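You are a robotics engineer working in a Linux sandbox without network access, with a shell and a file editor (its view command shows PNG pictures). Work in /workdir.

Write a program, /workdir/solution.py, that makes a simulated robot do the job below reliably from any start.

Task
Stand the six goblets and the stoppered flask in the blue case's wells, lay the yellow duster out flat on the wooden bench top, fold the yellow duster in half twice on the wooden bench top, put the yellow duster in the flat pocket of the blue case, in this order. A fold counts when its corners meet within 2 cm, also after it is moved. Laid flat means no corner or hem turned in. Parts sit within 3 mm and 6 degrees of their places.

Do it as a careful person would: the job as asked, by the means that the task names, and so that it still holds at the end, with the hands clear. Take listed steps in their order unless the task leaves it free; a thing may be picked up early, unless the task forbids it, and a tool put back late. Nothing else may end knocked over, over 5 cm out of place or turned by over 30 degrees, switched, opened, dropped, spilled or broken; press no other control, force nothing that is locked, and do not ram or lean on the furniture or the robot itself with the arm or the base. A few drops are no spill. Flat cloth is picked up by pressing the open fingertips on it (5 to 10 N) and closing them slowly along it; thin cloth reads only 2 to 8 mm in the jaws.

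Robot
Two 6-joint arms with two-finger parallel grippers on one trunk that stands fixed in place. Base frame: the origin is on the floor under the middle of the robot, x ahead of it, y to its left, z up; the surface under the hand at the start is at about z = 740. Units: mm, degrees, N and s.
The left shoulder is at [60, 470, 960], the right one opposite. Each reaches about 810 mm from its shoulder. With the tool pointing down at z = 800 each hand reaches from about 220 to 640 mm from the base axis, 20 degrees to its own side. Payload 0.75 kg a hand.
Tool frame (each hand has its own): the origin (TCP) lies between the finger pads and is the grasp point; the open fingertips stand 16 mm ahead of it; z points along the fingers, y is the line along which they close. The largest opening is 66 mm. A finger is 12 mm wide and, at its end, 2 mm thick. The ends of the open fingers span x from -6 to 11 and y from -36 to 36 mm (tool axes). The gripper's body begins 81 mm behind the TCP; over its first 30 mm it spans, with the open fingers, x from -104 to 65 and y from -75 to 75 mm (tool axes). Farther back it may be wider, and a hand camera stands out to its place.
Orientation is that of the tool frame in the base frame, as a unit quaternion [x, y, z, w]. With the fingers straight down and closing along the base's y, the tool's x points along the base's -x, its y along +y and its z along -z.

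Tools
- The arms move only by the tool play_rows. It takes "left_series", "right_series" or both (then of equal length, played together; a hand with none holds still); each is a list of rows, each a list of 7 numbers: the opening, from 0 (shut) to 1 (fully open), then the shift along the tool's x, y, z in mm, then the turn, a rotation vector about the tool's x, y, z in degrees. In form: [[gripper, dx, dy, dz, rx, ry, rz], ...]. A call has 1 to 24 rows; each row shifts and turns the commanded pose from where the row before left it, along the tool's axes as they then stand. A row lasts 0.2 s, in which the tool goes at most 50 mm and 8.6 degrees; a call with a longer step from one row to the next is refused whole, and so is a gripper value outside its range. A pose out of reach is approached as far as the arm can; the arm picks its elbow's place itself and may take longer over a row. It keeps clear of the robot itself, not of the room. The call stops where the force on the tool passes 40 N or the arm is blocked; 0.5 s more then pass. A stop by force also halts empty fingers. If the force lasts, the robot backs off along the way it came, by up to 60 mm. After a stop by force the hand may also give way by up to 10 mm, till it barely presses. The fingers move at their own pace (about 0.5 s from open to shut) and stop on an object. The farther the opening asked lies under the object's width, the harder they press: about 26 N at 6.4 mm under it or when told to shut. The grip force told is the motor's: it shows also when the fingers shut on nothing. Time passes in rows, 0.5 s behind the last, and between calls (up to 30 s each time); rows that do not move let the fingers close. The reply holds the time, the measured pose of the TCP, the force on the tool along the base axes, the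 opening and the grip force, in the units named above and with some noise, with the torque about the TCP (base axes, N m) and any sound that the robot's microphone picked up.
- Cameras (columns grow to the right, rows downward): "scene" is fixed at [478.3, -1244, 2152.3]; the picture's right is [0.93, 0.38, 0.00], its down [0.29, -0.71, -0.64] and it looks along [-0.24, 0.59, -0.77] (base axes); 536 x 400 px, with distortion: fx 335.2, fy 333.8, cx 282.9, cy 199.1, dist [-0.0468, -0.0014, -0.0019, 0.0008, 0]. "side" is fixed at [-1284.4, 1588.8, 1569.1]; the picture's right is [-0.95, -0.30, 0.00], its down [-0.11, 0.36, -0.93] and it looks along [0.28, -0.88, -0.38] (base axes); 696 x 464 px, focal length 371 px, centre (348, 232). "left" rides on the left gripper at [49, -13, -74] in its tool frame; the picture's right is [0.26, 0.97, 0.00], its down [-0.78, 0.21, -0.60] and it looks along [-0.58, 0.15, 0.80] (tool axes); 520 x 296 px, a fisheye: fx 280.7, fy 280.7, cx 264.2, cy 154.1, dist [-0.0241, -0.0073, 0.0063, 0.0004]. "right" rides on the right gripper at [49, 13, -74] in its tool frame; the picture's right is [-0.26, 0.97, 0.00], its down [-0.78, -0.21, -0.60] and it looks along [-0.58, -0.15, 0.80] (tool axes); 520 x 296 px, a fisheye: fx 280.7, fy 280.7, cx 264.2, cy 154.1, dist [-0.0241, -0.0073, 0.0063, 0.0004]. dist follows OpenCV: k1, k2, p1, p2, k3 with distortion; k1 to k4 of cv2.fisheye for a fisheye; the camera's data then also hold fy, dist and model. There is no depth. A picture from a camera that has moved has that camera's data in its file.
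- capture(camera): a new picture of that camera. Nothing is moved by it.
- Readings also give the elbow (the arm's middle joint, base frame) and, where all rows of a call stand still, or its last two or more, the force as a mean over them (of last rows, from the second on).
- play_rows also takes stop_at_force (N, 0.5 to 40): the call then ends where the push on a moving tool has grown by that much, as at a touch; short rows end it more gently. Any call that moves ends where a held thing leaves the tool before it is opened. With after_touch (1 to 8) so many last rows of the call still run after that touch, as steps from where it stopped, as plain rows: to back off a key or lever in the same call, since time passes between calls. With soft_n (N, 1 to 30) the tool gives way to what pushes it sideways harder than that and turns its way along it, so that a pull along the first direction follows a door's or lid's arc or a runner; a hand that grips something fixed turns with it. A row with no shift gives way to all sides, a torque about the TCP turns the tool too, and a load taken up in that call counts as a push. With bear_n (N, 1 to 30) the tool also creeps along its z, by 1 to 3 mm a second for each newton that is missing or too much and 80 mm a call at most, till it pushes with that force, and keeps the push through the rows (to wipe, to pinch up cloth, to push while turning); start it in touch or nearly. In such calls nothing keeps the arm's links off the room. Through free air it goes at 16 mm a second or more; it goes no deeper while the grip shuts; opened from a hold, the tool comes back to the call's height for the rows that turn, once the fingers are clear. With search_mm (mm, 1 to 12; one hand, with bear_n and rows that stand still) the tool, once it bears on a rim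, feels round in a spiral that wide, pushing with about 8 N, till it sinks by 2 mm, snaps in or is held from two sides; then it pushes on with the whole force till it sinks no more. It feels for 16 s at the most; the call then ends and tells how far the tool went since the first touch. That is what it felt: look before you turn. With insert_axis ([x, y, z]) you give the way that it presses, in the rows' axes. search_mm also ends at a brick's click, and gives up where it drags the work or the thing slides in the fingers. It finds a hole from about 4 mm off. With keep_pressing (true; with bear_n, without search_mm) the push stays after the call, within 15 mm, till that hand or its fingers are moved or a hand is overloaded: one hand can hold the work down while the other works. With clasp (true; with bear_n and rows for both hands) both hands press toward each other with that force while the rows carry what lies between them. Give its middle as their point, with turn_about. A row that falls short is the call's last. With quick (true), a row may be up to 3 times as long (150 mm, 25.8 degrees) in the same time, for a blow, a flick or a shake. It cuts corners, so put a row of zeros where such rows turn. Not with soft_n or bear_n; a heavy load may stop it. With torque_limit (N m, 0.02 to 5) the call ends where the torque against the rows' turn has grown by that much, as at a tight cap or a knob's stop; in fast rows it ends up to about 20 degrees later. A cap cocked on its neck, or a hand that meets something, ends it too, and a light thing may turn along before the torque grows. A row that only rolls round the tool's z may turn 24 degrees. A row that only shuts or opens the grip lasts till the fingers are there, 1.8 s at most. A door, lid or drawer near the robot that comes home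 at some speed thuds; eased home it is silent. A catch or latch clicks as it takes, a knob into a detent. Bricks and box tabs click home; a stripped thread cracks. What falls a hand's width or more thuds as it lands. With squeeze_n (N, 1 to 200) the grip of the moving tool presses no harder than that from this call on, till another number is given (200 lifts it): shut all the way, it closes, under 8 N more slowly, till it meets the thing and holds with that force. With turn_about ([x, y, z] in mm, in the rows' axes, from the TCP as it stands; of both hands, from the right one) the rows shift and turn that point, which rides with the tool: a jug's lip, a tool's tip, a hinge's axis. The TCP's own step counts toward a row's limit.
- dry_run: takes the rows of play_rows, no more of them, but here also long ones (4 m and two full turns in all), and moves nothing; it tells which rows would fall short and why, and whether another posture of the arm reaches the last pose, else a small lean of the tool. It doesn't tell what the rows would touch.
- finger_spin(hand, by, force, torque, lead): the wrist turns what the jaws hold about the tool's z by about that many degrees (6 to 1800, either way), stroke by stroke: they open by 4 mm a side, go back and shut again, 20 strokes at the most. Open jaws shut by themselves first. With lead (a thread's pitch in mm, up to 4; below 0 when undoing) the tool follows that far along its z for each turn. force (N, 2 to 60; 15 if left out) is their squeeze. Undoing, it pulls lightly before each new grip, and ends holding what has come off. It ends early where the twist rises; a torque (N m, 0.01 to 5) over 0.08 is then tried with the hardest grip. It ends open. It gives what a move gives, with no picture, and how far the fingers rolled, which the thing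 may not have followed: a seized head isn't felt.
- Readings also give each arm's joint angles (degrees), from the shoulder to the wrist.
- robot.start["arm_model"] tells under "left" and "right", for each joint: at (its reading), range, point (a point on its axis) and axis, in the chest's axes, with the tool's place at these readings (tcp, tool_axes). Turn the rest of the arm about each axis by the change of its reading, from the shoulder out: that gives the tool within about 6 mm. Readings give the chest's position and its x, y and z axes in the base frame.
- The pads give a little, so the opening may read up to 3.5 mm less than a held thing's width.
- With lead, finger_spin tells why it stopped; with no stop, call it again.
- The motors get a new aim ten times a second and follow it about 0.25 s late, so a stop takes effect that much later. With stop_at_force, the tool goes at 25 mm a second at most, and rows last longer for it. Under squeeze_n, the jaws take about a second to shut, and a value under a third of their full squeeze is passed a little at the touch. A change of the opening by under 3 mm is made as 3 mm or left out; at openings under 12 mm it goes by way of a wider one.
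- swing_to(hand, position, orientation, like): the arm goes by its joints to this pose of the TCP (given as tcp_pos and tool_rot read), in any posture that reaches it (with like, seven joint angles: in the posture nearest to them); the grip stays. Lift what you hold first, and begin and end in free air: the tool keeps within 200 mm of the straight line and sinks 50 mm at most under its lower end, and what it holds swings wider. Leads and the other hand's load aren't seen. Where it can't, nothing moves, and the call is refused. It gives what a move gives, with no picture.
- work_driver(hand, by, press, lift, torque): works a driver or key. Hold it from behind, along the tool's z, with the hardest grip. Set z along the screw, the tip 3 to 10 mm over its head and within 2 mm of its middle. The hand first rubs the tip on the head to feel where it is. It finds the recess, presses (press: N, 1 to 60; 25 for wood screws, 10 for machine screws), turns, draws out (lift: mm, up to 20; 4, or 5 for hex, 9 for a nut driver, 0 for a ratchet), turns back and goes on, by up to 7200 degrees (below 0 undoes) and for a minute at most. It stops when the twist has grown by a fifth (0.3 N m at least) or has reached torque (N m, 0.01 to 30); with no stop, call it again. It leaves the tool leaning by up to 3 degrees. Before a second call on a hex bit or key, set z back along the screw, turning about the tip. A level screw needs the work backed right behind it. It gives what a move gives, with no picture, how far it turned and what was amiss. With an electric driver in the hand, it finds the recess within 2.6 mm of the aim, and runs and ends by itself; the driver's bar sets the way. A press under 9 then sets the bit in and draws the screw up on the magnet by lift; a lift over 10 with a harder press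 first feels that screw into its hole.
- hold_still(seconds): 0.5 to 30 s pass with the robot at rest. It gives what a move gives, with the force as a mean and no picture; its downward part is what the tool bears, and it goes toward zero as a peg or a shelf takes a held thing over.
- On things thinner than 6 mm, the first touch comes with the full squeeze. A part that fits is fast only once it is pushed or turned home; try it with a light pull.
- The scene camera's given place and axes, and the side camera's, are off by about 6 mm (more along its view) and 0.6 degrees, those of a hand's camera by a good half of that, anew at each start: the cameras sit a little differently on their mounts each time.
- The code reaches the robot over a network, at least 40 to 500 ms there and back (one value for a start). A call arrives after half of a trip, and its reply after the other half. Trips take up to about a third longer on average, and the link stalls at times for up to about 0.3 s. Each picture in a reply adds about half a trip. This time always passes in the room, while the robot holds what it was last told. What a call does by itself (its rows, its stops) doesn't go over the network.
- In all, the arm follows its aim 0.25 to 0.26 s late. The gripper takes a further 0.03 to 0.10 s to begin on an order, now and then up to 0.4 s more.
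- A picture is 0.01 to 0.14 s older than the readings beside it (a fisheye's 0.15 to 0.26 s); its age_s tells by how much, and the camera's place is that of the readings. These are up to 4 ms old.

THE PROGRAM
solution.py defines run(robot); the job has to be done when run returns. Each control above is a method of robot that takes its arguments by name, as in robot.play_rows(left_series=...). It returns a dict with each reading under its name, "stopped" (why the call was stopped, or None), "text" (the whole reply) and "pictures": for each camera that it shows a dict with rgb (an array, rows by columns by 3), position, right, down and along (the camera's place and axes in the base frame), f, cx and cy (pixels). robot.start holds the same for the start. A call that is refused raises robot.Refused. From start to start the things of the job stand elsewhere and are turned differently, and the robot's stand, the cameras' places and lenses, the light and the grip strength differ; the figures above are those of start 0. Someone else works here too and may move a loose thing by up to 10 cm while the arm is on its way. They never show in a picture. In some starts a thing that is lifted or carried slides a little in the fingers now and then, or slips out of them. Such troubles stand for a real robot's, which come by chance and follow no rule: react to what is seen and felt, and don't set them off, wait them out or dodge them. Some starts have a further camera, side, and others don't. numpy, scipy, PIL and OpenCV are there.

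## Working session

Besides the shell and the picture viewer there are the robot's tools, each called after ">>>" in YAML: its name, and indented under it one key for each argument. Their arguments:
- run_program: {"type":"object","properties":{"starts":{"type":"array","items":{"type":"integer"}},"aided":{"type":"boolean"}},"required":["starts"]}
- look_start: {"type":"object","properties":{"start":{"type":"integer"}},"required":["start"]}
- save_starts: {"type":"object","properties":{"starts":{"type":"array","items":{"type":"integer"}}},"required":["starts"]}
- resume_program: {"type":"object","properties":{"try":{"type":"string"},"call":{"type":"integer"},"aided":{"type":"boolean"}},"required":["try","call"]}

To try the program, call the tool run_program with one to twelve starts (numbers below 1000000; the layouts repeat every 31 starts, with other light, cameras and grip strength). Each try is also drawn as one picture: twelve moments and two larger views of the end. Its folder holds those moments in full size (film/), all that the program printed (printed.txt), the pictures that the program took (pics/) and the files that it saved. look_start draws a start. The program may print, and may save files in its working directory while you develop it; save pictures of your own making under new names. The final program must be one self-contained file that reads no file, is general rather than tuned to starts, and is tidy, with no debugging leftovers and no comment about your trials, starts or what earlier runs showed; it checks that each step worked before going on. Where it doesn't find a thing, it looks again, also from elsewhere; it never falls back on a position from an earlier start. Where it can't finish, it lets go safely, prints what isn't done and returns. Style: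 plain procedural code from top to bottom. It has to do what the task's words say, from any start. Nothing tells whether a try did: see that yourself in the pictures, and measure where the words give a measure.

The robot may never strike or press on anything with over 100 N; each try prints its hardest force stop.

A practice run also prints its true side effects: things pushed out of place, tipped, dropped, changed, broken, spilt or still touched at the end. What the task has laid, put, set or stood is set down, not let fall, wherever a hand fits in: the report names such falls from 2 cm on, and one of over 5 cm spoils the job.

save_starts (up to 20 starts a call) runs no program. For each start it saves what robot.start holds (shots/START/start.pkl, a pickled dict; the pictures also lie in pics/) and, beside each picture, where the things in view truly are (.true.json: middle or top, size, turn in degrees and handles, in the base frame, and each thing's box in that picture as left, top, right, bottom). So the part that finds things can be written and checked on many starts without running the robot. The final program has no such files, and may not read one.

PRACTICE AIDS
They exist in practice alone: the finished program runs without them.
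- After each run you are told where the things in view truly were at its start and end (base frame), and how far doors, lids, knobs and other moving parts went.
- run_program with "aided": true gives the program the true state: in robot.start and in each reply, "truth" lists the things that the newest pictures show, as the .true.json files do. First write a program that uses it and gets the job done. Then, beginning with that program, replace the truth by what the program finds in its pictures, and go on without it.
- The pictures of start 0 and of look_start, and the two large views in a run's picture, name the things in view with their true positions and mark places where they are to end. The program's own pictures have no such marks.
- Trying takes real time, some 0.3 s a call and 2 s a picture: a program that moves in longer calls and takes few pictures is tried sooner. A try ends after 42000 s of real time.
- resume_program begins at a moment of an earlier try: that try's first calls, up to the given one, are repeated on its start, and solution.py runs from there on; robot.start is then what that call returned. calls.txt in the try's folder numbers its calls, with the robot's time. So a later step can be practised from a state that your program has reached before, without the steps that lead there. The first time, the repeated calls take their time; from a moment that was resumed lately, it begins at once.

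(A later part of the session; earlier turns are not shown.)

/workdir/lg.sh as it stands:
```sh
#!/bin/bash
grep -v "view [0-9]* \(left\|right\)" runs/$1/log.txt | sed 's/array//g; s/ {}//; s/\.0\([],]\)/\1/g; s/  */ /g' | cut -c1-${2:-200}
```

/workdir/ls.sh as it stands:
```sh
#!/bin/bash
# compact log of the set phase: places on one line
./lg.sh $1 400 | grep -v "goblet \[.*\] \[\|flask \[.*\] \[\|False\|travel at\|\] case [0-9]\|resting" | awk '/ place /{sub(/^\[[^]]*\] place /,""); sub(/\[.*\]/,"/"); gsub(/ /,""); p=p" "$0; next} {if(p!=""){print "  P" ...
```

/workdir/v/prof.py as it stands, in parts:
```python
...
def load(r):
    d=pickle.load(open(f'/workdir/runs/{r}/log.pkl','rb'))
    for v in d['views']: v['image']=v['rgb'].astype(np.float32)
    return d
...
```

```bash
cd /workdir && cat src/g_set_see.py | sed -n '/^def edges_in_view/,$p'; ./ls.sh 082_start3 150 | tail -48
```

```text
def edges_in_view(view, kind, T):
    """A thing's edge points (its own frame), their pixels, their normals in the picture, and which are brass."""
    camera = inverse(T) @ view["T"]
    edges = thing_edges(kind, camera[:3, 3])
    hidden = sunken(carry(T, edges[0]), view["T"][:3, 3])
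    points, tangents, normals, golden = (column[~hidden] for column in edges)
    return (points, *edge_normals(view, camera, points, tangents, normals), golden)


def pixels_a_mm(view, point):
    return view["f"] / length(view["T"][:3, 3] - point)


def find_thing_edges(view, kind, T, reach):
    """Look for a thing's edges within `reach` mm: points, where they show, normals, weights; how many should show."""
    points, at, n, golden = edges_in_view(view, kind, T)
    brass = brassiness(view)
    use = ~np.isnan(sample(brass, at + 2 * n, np.nan) + sample(brass, at - 2 * n, np.nan))
    points, at, n, golden = points[use], at[use], n[use], golden[use]
    if not len(points):
        return points, at, n, np.zeros(0), 0
    reach = np.ceil(max(reach * pixels_a_mm(view, middle_of(kind, T)), 2))
    offsets = np.arange(-reach - 2, reach + 2.1, 0.5)
    colours = profiles(view["image"], at, n, offsets)
    gold = np.nan_to_num(profiles(brass, at, n, offsets), nan=0.5)
    slope, true_slope = (2 * np.linalg.norm(gaussian_filter1d(c, 1.3, axis=1, order=1), axis=-1)[:, 4:-4]
                         for c in (colours, colours ** 2))
    inner, outer = colours[:, :-8].max(-1), colours[:, 8:].max(-1)
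    likely = np.where(golden[:, None], np.maximum(gold[:, :-8], gold[:, 2:-6]) - gold[:, 8:] - 0.3,
                      np.clip((outer - inner) / 30, 0, 0.7) * (inner < 125) * (gold[:, :-8] < 0.5))
    shift, merit = best_steps(true_slope, np.sqrt(slope) * np.maximum(likely, 0), offsets[4:-4])
    good = merit > 0.5
    return points[good], (at + shift[:, None] * n)[good], n[good], np.where(golden, 1.0, 0.3)[good], np.where(golden, 1.0, 0.3).sum()


def middle_of(kind, T):
    return carry(T, HEIGHT[kind] / 2 * UP)


def fit_thing(views, kind, guess, spread, reach=4.0):
    """Fit a thing's pose to its edges, within `spread` (mm, degrees) of a guess; with the share of edges that fit."""
    centre = pose(HEIGHT[kind] / 2 * UP)
    prior, M, share = np.diag(np.asarray(spread, float) ** -2), guess @ centre, 0.0
    for within in [mm for mm in (reach, reach / 2) if mm > 1.6] + [1.5, 1.0]:
        edges = [(view, *find_thing_edges(view, kind, M @ inverse(centre), within)) for view in views]
        expected = sum(edge[-1] for edge in edges)
        edges = [(view, points - centre[:3, 3], *rest) for view, points, *rest in edges if len(points)]
        if expected < 12 or not edges:
            return guess, 0.0

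        def misses(pose_):
            return np.concatenate([((found - project(view, carry(pose_, points))) * n).sum(1) / pixels_a_mm(view, M[:3, 3])
                                   for view, points, found, n, _, _ in edges])

        weights = np.concatenate([edge[4] for edge in edges])
        pixel = np.concatenate([np.full(len(points), 1 / pixels_a_mm(view, M[:3, 3])) for view, points, *_ in edges])
        J = np.stack([(misses(M) - misses(nudged(M, 0.01 * e))) / 0.01 for e in np.eye(6)], 1)
        scale = np.maximum(0.25 + 0.3 * pixel, within / 3.5)
        for _ in range(6):
            miss = misses(M)
            w = weights / (1 + (miss / scale) ** 2) / (2 * scale) ** 2
            M = nudged(M, np.linalg.solve(J.T @ (w[:, None] * J) + prior, J.T @ (w * miss) + prior @ gap(guess @ centre, M)))
        share = float(weights[np.abs(misses(M)) < 0.4 + 0.6 * pixel].sum() / expected)
    return M @ inverse(centre), share


def support(spot):
    """The height of what lies under a spot."""
    x, y, _ = carry(inverse(WORLD["case"]), [spot[0], spot[1], 0])
    if abs(x) < 155 and abs(y) < 100:
        return POCKET if x < 30 else INSERT
    x, y, _ = carry(inverse(WORLD["board"]), [spot[0], spot[1], 0])
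    return BOARD if abs(x) < 166 and -294 < y < 108 else BENCH


def standing(spot, level=None):
    return pose([spot[0], spot[1], support(spot) if level is None else level])


UPRIGHT = (5, 5, 0.3, 0.3, 0.3, 0.3)


def brass_spots(views, level, radius):
    """The places on a level where all pictures show a patch of brass that wide, the best first."""
    grid = carry(WORLD["board"], level_grid(-215, 290, -430, 110, level, 2.0))
    seen = np.array([sample(brassiness(view), project(view, grid), np.nan) for view in views])
    total, count = np.nansum(seen, axis=0), np.float32((~np.isnan(seen)).sum(0))
    inner, outer = (cv2.filter2D(total, -1, kernel) / (cv2.filter2D(count, -1, kernel) + 0.3 * kernel.sum())
                    for kernel in (np.float32(disk(int(r / 2))) for r in (radius, 1.7 * radius)))
    score, spots = inner - outer, []
    while score.max() > 0.12 and len(spots) < 14:
        spots.append(grid[np.unravel_index(score.argmax(), score.shape)])
        score[np.linalg.norm(grid - spots[-1], axis=-1) < 22] = 0
    return spots


def leave_out(views, things):
    """From now on, pay no heed to the pixels of these things in the pictures."""
    for view in views:
        view["brass"] = np.where(thing_shadow(view, things), np.nan, brassiness(view)).astype(np.float32)


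def resting_poses(kind, spot):
    """The ways a thing can lie, or the stopper stand, with its brass about a spot."""
    level = support(spot)
    if length((spot - carry(WORLD["board"], [*BLOCK, 0]))[:2]) < 20:
        return [standing(carry(WORLD["board"], [*BLOCK, 0]), level + 2)] * (kind == "stopper")
    rests = dict(goblet=[(88, 8, 15.2)], stopper=[(90, 19, 11), (117, 19, 11)])[kind]
    poses = [pose([spot[0], spot[1], level + height], turn(2, yaw) @ turn(1, tilt)) @ pose(-along * UP)
             for tilt, along, height in rests for yaw in range(0, 360, 15)]
    return poses + [standing(spot)] * (kind == "stopper")


def match_thing(views, kind, poses, reach=12.0):
    """Of these poses, shifted along the bench, the one whose brass outline suits the pictures best."""
    shifts = level_grid(-reach, reach + 1, -reach, reach + 1, 0, 1.5).reshape(-1, 3)
    best = (0.0, None)
    for T in poses:
        total, count = np.zeros(len(shifts)), np.zeros(len(shifts))
        for view in views:
            _, at, n, golden = edges_in_view(view, kind, T)
            middle = middle_of(kind, T)
            moved = at[golden] + (project(view, middle + shifts) - project(view, middle))[:, None]
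            step = max(1.4 * pixels_a_mm(view, middle), 1.5) * n[golden]
            brass = brassiness(view)
            contrast = sample(brass, moved - step, np.nan) - sample(brass, moved + step, np.nan)
            total += np.nansum(contrast, axis=1)
            count += (~np.isnan(contrast)).sum(1)
        score = total / (count + 8)
        best = max(best, (score.max(), shifted(T, shifts[score.argmax()])), key=lambda entry: entry[0])
    return best


def find_standing(views):
    """The goblets and the flask that stand outside the wells."""
    things = []
    for kind, level, radius in (("goblet", BOARD + 56, 16), ("flask", BOARD + 103, 12)):
        for spot in brass_spots(views, level, radius):
            T, share = fit_thing(views, kind, standing(spot), UPRIGHT, 7.0)
            dev_print(" ", kind, spot.round(), T[:3, 3].round(1), round(share, 2))  #DEV
            if share > 0.33 and all(length((T - other["T"])[:2, 3]) > 25 for other in things):
                things.append(dict(kind=kind, T=T, share=share))
        leave_out(views, things)
    return things


LOOSE = (5, 5, 1.5, 6, 6, 10)


def fit_resting(views, kind, spot, reach=12.0):
    """The pose of a stopper, or of a goblet on its side, about a spot; with the share of its edges that fit."""
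    score, T = match_thing(views, kind, resting_poses(kind, spot), reach)
    if T is None:
        return None, 0.0
    T = shifted(T, (support(middle_of(kind, T)) - support(spot)) * UP)
    T, share = fit_thing(views, kind, T, UPRIGHT if T[2, 2] > 0.9 else LOOSE)
    dev_print("  resting", kind, spot.round(), round(score, 2), middle_of(kind, T).round(1), T[:3, 2].round(2).tolist(), round(share, 2))  #DEV
    return T, (share + score) / 2


def find_resting(views, missing):
    """The likeliest of what lies about for the missing kinds; less likely where a close look found nothing."""
    things = []
    for spot in brass_spots(views, BOARD + 8, 10)[:7]:
        share, kind, T = max(((fit[1], kind, fit[0]) for kind in set(missing) for fit in [fit_resting(views, kind, spot)]),
                             key=lambda entry: entry[0])
        if share > 0.4:
            share -= 0.15 * sum(length(middle_of(kind, T) - miss) < 15 for miss in WORLD["misses"])
            things.append(dict(kind=kind, T=T, share=share))
            leave_out(views, things[-1:])
    things.sort(key=lambda thing: -thing["share"])
    return [thing for kind in set(missing) for thing in [t for t in things if t["kind"] == kind][:missing.count(kind)]]


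PLACES = [("goblet", well) for well in GOBLET_WELLS] + [("flask", FLASK_WELL)]
PLUGGED = pose(95 * UP)          # the stopper's pose in the flask's frame


def well_pose(well):
    return pose(carry(WORLD["case"], [*well, WELL_FLOOR]))


def found_at(views, kind, place, T):
    """The thing that stands in a place with the pose T, or on its edge; `home` tells whether it sits right."""
    (low, low_share), (high, high_share) = (fit_thing(views, kind, shifted(T, height * UP), (2, 2, 0.8, 5, 5, 1), 5.0)
                                            for height in (0, 10))
    off = gap(low @ pose(HEIGHT[kind] / 2 * UP), T @ pose(HEIGHT[kind] / 2 * UP))
    felt = place in WORLD["seated"]
    home = low_share > high_share - 0.1 * felt and (felt or length(off[:2]) < 2.5 and length(off[3:5]) < 5)
    dev_print("  place", place, "%.2f/%.2f" % (low_share, high_share), low_share > 0.2 and off.round(1), "%.1f,%.0f" % (length(off[:2]), length(off[3:5])))  #DEV
    if max(low_share, high_share) < (0.3 if felt else 0.45 if place == "mouth" else 0.38):
        return []
    return [dict(kind=kind, T=T if home else low if low_share > high_share else high, share=1.0, place=place, home=home)]


def find_set(views):
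    """All things of the set that these pictures show."""
    things = [thing for kind, well in PLACES for thing in found_at(views, kind, well, well_pose(well))]
    for flask in [thing for thing in things if thing["kind"] == "flask"]:
        things += found_at(views, "stopper", "mouth", flask["T"] @ PLUGGED)
    leave_out(views, things)
    things += find_standing(views)
    kinds = [thing["kind"] for thing in things]
    missing = ["goblet"] * (6 - kinds.count("goblet")) + ["stopper"] * (1 - kinds.count("stopper"))
    return things + (find_resting(views, missing) if missing else [])
[108 223s] down [-0.1 -0.4 -1.8] [-17.6 -13.3 1.1] 31.9
  P (118,72)0.63/0.37/1.6,3 (60,72)0.64/0.38/1,4 (60,24)0.60/0.36/1.6,4 (118,-72)0.65/0.41/0.4,2
[119 243s] MARK set4 call 119
[119 243s] plan 20.6 ['goblet', (([ 307., -244., 799.]), -12, 10), (([502., -45., 816.]), 60, 10)]
[122 249s] take goblet [-0.3 -0.2 0.3 -0.5 -0.1 0. ] 0.86
[125 255s] shut 32.1 [-0.8 2.8 1.1 0.5 0. 0. ]
[127 259s] held [ 0.1 0.6 0.2 -0. -0.7 -0. ] 0.62
[128 263s] down [-6.5 -0.6 10.5] [-13.9 -13.2 9.3] 32.1
[130 266s] held [-0.5 -0.8 -0.3 -1.4 0.8 -0. ] 0.74
[131 270s] down [-1.5 -0.9 -0.5] [-18.4 -16.5 5. ] 32.1
  P (118,72)0.60/0.41/2.2,6 (60,72)0.60/0.42/0.9,4 (60,24)0.55/0.40/1.5,4 (118,-72)0.61/0.50/1.5,3 (60,-24)0.59/0.32/1.7,4
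[142 290s] MARK set5 call 142
[142 290s] plan -0.8 ['goblet', (([ 521., -319., 793.]), 24, 15), (([502., -92., 821.]), 60, 15)]
[145 297s] take goblet [ 0.8 6.8 0.9 0.3 0.4 -0. ] 0.48
[147 302s] shut 29.4 [ 1.8 1.9 -0.4 0.2 -0.4 -0.4]
[149 308s] held [-1. -2.7 0.6 -2.9 1.6 0. ] 0.45
[150 312s] down [-0.9 3.1 3.3] [-12.3 -9.7 5.8] 29.4
  P (118,72)0.66/0.37/0.5,2 (60,72)0.57/0.48/1.3,3 (60,24)0.58/0.38/2,4 (118,-72)0.61/0.49/1.2,3 (60,-24)0.65/0.38/1.2,3
[161 333s] MARK set6 call 161
[161 333s] plan 21.4 ['flask', (([ 551., -179., 859.]), 48, 30), (([561., -22., 875.]), 36, 30)]
[164 338s] take flask [-1.1 -0.6 0.6 0. -0.2 0. ] 0.78
[166 342s] shut 20.8 [ 2.3 0.1 -0.4 -0.2 -0.2 0.1]
[168 347s] held [-1.3 0.7 -1.2 0.8 -1.1 -0. ] 0.82
[169 352s] down [0.3 0.6 0.8] [-17.3 -15.2 3.5] 20.8
  P (118,72)0.65/0.38/0.9,2 (60,72)0.54/0.42/0.6,3 (60,24)0.61/0.37/2.2,5 (118,-72)0.64/0.42/1.5,3 (60,-24)0.55/0.34/0.2,2 (118,0)0.70/0.36/0.7,1 mout
[180 373s] MARK set7 call 180
[180 373s] plan 11.7 ['stopper', (([ 503., -261., 784.]), -24, 30), (([558., -24., 895.]), 36, 30)]
[183 377s] take stopper [ 0.2 -0.3 0.1 -0. 0. 0. ] 0.53
[186 383s] shut 20.4 [-1.4 -0.4 -1.2 -0. 0.1 -0. ]
[188 387s] held [-1.4 0.4 0.5 -0.1 1. 0. ] 0.47
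[188 387s] flask [-0.1 0.7 0.7 -0. 0.1 -0. ] 0.77
[189 391s] down [-3.4 -1. 4.6] [ 4.7 1.9 10.8] 20.4
[190 393s] press [-0.1 0.1 2.3 -0.1 -0.1 0. ] F [ 0.5 0.1 11.3] 20.4
[191 394s] press [-1.2 -0.6 1. -0.3 0.1 0. ] F [10.3 10.1 16.9] 20.4
[192 396s] press [-1.5 -1.3 -0.6 -0.5 0.6 0.1] F [ 0.3 0.3 18.2] 20.4
[193 397s] press [-1.4 -1. -1.3 -0.4 0.7 0. ] F [-0.1 0.3 23.2] 20.6
[194 399s] press [-1.1 -0.8 -1.7 -0.5 0.4 0.1] F [ 5.5 4.8 28.4] 20.6
  P (118,72)0.70/0.33/2.1,5 (60,72)0.63/0.41/1.7,7 (60,24)0.56/0.40/1.6,4 (118,-72)0.53/0.46/1.5,3 (60,-24)0.51/0.33/0.8,2 (118,0)0.62/0.37/0.3,0 mout
[206 420s] MARK set8 call 206
  P (118,72)0.65/0.28/0.5,1 (60,72)0.55/0.41/0.6,2 (60,24)0.51/0.41/0.4,2 (118,-72)0.62/0.45/0.8,1 (60,-24)0.52/0.40/0.8,1 (118,0)0.59/0.38/0.7,1 mout
[225 456s] MARK set9 call 225
  P (118,72)0.64/0.36/1,1 (60,72)0.60/0.32/0.4,2 (60,24)0.49/0.37/0.8,2 (118,-72)0.61/0.41/0.6,1 (60,-24)0.50/0.37/0.4,2 (118,0)0.65/0.40/0.4,1 mouth0
[244 492s] MARK set10 call 244
  P (118,72)0.66/0.34/0.7,2 (60,72)0.51/0.34/0.5,2 (60,24)0.51/0.38/0.6,2 (118,-72)0.59/0.45/0.5,2 (60,-24)0.53/0.38/0.7,1 (118,0)0.59/0.43/0.5,0 mout
[263 528s] MARK set11 call 263
[263 528s] STOPPED not all of the goblets, the flask and its stopper could be found and reached
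[268 535s] END open 0.29 top 796.0 corners [[425, 289, 741], [438, 368, 741], [605, 334, 741], [514, 237, 741]] sides [80, 170, 132, 103, 185, 152]
[268 535s] real time 677
```

```bash
cd /workdir && cat v/sh.py | head -30; python3 - <<'E'
import pickle
for s in (3,11,15):
    d=pickle.load(open('/workdir/runs/082_start%d/log.pkl'%s,'rb'))
    print(s,[(v['id'],v['call'],v.get('tag')) for v in d['views'] if v.get('tag') in('take','held')], len(d['views']))
E
./ls.sh 082_start11 130 | grep -v "^  P\|press\|MARK" | tail -32
```

```text
# sh.py RUN cols scale tags/ids : views with the fitted things (and the wells) drawn in
from t1 import *
d=setup(sys.argv[1]); sel=[]
for p in sys.argv[4].split(','):
    if '~' in p: a,b=p.split('~'); sel+=d['views'][int(a or 0):(int(b) if b else None)]
    elif p.lstrip('-').isdigit(): sel.append(d['views'][int(p)])
    else: sel+=[v for v in d['views'] if v.get('tag')==p]
sel=sorted(sel,key=lambda v:v['id'])[int(sys.argv[5]) if len(sys.argv)>5 else 0:][:int(sys.argv[6]) if len(sys.argv)>6 else 12]
ims=[]
for v in sel:
    WORLD['case']=v['case']; im=draw(v,v.get('things',[]),2)
    if 'seen' in v:
        P=case_edges(carry(inverse(v['case']),v['seen'][:3,3]),False)[0]
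        for p in project(v,carry(v['case'],P),v['seen']): cv2.circle(im,tuple(np.clip(np.rint((p+.5)*2-.5),-99,9999).astype(int)),1,(0,255,0),-1)
    ims.append(im)
montage(ims,int(sys.argv[2]),'/workdir/v/a.png',float(sys.argv[3])/2,["%d c%d %s"%(v['id'],v['call'],v.get('tag','')) for v in sel])
3 [(16, 41, 'take'), (17, 45, 'held'), (22, 60, 'take'), (23, 64, 'held'), (28, 79, 'take'), (29, 84, 'held'), (30, 87, 'held'), (35, 102, 'take'), (36, 107, 'held'), (41, 122, 'take'), (42, 127, 'held'), (43, 130, 'held'), (48, 145, 'take'), (49, 149, 'held'), (54, 164, 'take'), (55, 168, 'held'), (60, 183, 'take'), (61, 188, 'held')] 93
11 [(16, 41, 'take'), (17, 47, 'held'), (22, 62, 'take'), (23, 66, 'held'), (28, 81, 'take'), (33, 93, 'take'), (34, 98, 'held'), (39, 113, 'take'), (40, 118, 'held'), (45, 133, 'take'), (46, 137, 'held'), (51, 152, 'take'), (52, 156, 'held'), (57, 171, 'take'), (58, 176, 'held')] 90
15 [(15, 39, 'take'), (16, 44, 'held'), (21, 59, 'take'), (22, 64, 'held'), (27, 79, 'take'), (28, 83, 'held'), (33, 98, 'take'), (34, 103, 'held'), (35, 106, 'held'), (40, 121, 'take'), (41, 125, 'held'), (42, 128, 'held'), (43, 130, 'held'), (44, 133, 'held'), (45, 135, 'held'), (46, 138, 'held'), (47, 141, 'held'), (52, 156, 'take'), (53, 160, 'held'), (54, 163, 'held'), (55, 165, 'held'), (56, 168, 'held'), (57, 170, 'held'), (58, 173, 'held'), (59, 178, 'held'), (64, 193, 'take'), (65, 198, 'held'), (66, 201, 'held'), (67, 204, 'held'), (68, 207, 'held'), (69, 210, 'held'), (70, 213, 'held'), (75, 229, 'take'), (76, 234, 'held'), (77, 237, 'held'), (78, 240, 'held'), (79, 243, 'held'), (80, 246, 'held'), (81, 249, 'held'), (82, 254, 'held'), (87, 271, 'take'), (88, 277, 'held'), (89, 282, 'held'), (90, 284, 'held'), (95, 300, 'take'), (96, 306, 'held'), (97, 310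, 'held'), (102, 325, 'take'), (103, 331, 'held'), (104, 334, 'held'), (105, 337, 'held'), (106, 342, 'held'), (107, 344, 'held'), (108, 347, 'held'), (113, 362, 'take'), (114, 367, 'held'), (119, 382, 'take'), (120, 387, 'held'), (125, 403, 'take'), (126, 408, 'held')] 158
[67 104s] down [ 0.1 0.5 -0.7] [-13.7 -16.2 3.9] 32.0
[78 119s] plan 20.0 ['goblet', (([ 456., -222., 805.]), 72, 25), (([507., 5., 821.]), 60, 25)]
[81 126s] take goblet [ 0.5 -0.4 -0. 0. 0. -0. ] 0.0
[90 143s] plan 19.4 ['goblet', (([ 451., -284., 805.]), -24, 25), (([508., 5., 821.]), 60, 25)]
[93 148s] take goblet [ 1.5 -0. -0.6 -0. 0.4 -0. ] 0.89
[96 152s] shut 32.0 [ 0.1 -0.8 -0. -0.3 0. -0.2]
[98 156s] held [ 0.5 -0.2 -0.1 -0. 0.9 -0. ] 0.66
[99 160s] down [ 0.1 -0.4 -0.2] [-15.5 -14. 2.2] 32.0
[110 177s] plan 1.4 ['goblet', (([ 381., -237., 805.]), 0, 15), (([564., -93., 821.]), 36, 15)]
[113 182s] take goblet [ 2. 1.3 1. 0.2 -0.6 0. ] 0.76
[116 186s] shut 32.0 [-0.3 1.2 1.3 0.2 -0.1 -0.1]
[118 189s] held [ 2.1 -1. -1.6 -1.1 -0.3 -0. ] 0.64
[119 193s] down [ 0.7 0.9 -1.7] [-19. -13.2 2. ] 32.0
[130 209s] plan 1.2 ['goblet', (([ 313., -242., 805.]), 36, 10), (([504., -44., 821.]), 60, 10)]
[133 214s] take goblet [ 1.2 1.3 1.3 0.1 -0.4 0. ] 0.76
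[135 217s] shut 32.0 [ 0.7 -0.2 0.5 0.1 -0.3 1. ]
[137 221s] held [ 0.8 1.3 -0.5 1.8 1.6 0. ] 0.49
[138 225s] down [ 1.3 -0. -0.8] [-16.8 -17.9 5.8] 32.0
[149 241s] plan 21.5 ['flask', (([ 540., -197., 859.]), 24, 30), (([560., -25., 875.]), 36, 30)]
[152 245s] take flask [ 0.4 0.5 0.8 0. -0.1 -0. ] 0.75
[154 248s] shut 21.2 [ 0.2 -0.9 -0.7 -0.1 0.2 0.2]
[156 252s] held [-1. 0.5 0.2 0.6 0.3 0. ] 0.6
[157 256s] down [ 0.2 -0.6 0.8] [-5.6 -5.5 5. ] 21.2
[168 272s] plan 11.8 ['stopper', (([ 560., -305., 784.]), 60, 30), (([557., -28., 895.]), 36, 30)]
[171 277s] take stopper [ 2.1 1.2 0.2 -0. 0.1 0. ] 0.86
[174 281s] shut 20.4 [ 2.6 -1.1 0.3 -0.1 -0. -0.3]
[176 285s] held [0. 0. 0. 0. 0. 0.] 0.31
[176 285s] flask [ 0.8 1.1 0.8 -0. 0.1 -0. ] 0.89
[177 288s] down [-1.3 -0.7 3.7] [-11.1 -9.3 4.3] 20.4
[251 393s] STOPPED not all of the goblets, the flask and its stopper could be found and reached
[256 398s] END open 0.27 top 785.0 corners [[512, 251, 741], [479, 311, 758], [641, 383, 741], [588, 236, 741]] sides [71, 178, 15
[256 398s] real time 575
```

```bash
cd /workdir/v && python3 sh.py 082_start3 2 1 44,46,47,48,49,50 >/dev/null 2>&1; cp a.png b.png; python3 sh.py 082_start11 2 1 26,27,28,31,32,35 > /dev/null 2>&1; cd ..; ./ls.sh 082_start15 130 | grep -v "press\|MARK" | sed -n 12,52p | cut -c1-130
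```

```text
  P (118,72)0.57/0.29/0.8,3 (60,72)0.59/0.38/1,3
[76 135s] plan 21.3 ['goblet', (([ 389., -287., 800.]), 48, 10), (([502., -42., 816.]), 60, 10)]
[79 142s] take goblet [ 0.6 0.7 -0.1 0.3 -0.4 0. ] 0.78
[81 145s] shut 31.8 [ 0.2 -0.2 0.8 0.2 -0. 0.1]
[83 150s] held [ 0.8 1.1 0.8 0.4 -0.3 0. ] 0.76
[84 154s] down [-0.6 -0.2 -0. ] [-17.5 -16.3 4.2] 31.8
  P (118,72)0.61/0.24/1,3 (60,72)0.50/0.31/2.2,4 (60,24)0.50/0.36/2.5,6
[95 171s] plan 21.9 ['goblet', (([ 384., -347., 799.]), 24, 5), (([ 560., -140., 815.]), 36, 5)]
[98 176s] take goblet [ 0.7 0.2 0.1 -0. -0.2 0. ] 0.76
[101 181s] shut 31.8 [ 0.3 -0.6 -0.6 -0.1 0.2 -0.1]
[103 185s] held [0. 0. 0. 0. 0. 0.] 0.07
[104 190s] down [-5.6 -0.4 7.6] [-16.2 -10.1 5.3] 31.8
[106 192s] held [0. 0. 0. 0. 0. 0.] 0.02
[107 196s] down [-3.8 -4.8 3.3] [-16.1 -9.1 5. ] 31.8
  P (118,72)0.66/0.34/1.3,3 (60,72)0.56/0.34/1.9,5 (60,24)0.53/0.33/2.5,6
[118 215s] plan 20.6 ['goblet', (([ 304., -330., 804.]), 84, 10), (([ 563., -130., 821.]), 36, 10)]
[121 221s] take goblet [-0.7 0.8 -0. 0.4 -0. -0. ] 0.65
[123 226s] shut 31.8 [ 0.1 -1. -0.6 0.1 0. 0.1]
[125 231s] held [ 1.1 0.5 -0.1 -0.9 0.7 -0. ] 0.72
[126 235s] down [-6.2 -4. 12.1] [-12.5 -7.4 10.3] 31.8
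[128 237s] held [-4.9 -5.6 -1.3 -7.3 6.6 -0. ] 0.57
[130 239s] held [-1.6 -0.4 -0.2 -0.6 2.4 -0. ] 0.87
[131 243s] down [-2.4 -9. 11.9] [-11. -5.7 11.5] 31.8
[133 245s] held [-6.4 -4.8 -0.2 -6.6 7.9 -0.1] 0.55
[135 248s] held [-0.7 0.6 -0.2 -0.6 1.6 -0. ] 0.69
[136 252s] down [ -1. -10.1 12.6] [-1. 0.3 15.3] 31.8
[138 254s] held [-3.2 -6. 2.1 -6.9 4.3 -0.1] 0.57
[141 262s] held [ 1.7 -1.7 -1.8 -2.1 -3.3 0. ] 0.71
[142 265s] down [ 1.2 -1.2 -0. ] [-11.9 -3.5 14.8] 31.8
  P (118,72)0.58/0.44/1.1,2 (60,72)0.56/0.39/1,3 (60,24)0.57/0.27/2.4,5
[153 288s] plan 20.1 ['goblet', (([ 317., -221., 805.]), -264, 20), (([ 589., -110., 821.]), 36, 20)]
[156 295s] take goblet [-0.7 0.7 0.3 -0.1 0.1 0. ] 0.71
[158 299s] shut 32.1 [ 0.4 0. -0.8 0.1 0. 0.1]
[160 303s] held [ 1.6 0.2 -0.3 -0.1 0.9 -0. ] 0.74
[161 307s] down [-4.8 -1.4 10.3] [-14.5 -10.3 10.3] 31.8
[163 309s] held [-5.8 -3.2 -0.4 -4.6 6.7 -0.1] 0.73
[165 311s] held [ 1.1 0.5 -0.6 -0.4 -0. 0. ] 0.71
[166 315s] down [-6. 4.9 10.2] [-13.4 -9.2 12.1] 31.8
[168 317s] held [-3.9 -3.2 0.2 -5.3 7.3 0.1] 0.65
[170 320s] held [-0.4 0.4 0.1 -0.7 0. 0. ] 0.6
[171 324s] down [-0. 7.2 13.7] [ 2.3 2.6 16.4] 31.8
```

View /workdir/v/b.png

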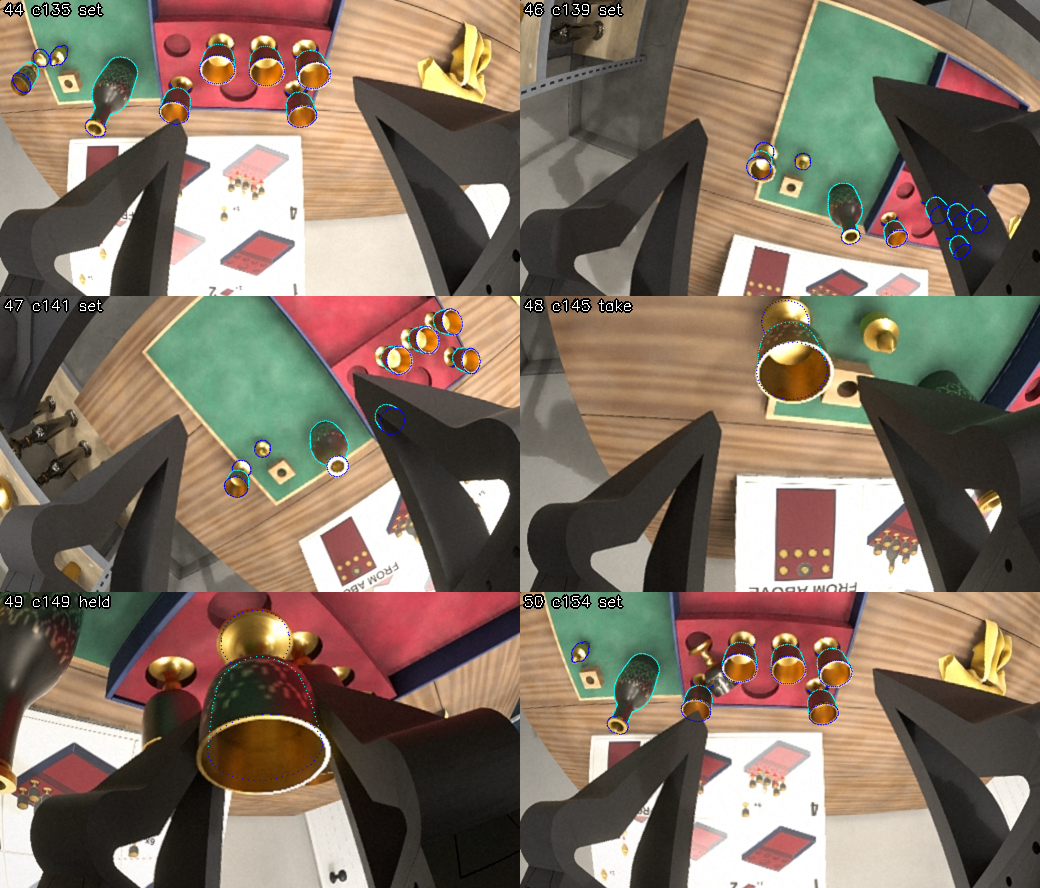

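View /workdir/v/a.png

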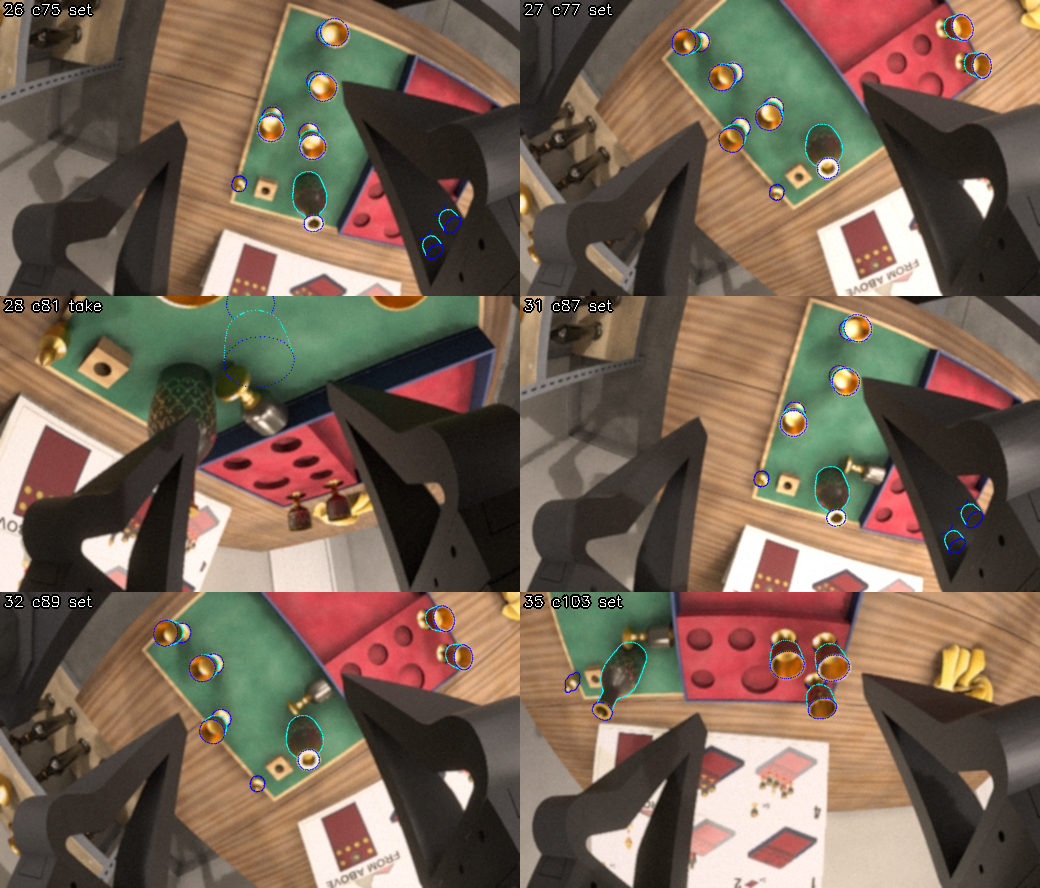

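```bash
cd /workdir; wc -l src/*.py; ls runs | tail -15
```

```text
   433 src/a_core.py
   340 src/b_see.py
    78 src/c_room.py
   278 src/d_cloth_see.py
   253 src/e_cloth.py
   326 src/f_flat.py
   269 src/f_fold.py
    86 src/f_pack.py
   300 src/g_set_see.py
   420 src/h_set.py
    38 src/i_run.py
     7 src/t_cloth.py
     7 src/t_fold.py
     6 src/t_fold1.py
     6 src/t_full.py
     7 src/t_lib.py
     7 src/t_pack.py
    23 src/t_pinch.py
    11 src/t_respread.py
    11 src/t_scrape.py
     5 src/t_set.py
    18 src/t_tent.py
   178 src/z_dev.py
  3107 total
080_start7
080_start9
081_start14
082_start1
082_start11
082_start12
082_start15
082_start2
082_start21
082_start29
082_start3
082_start5
082_start6
082_start8
082_start9
```

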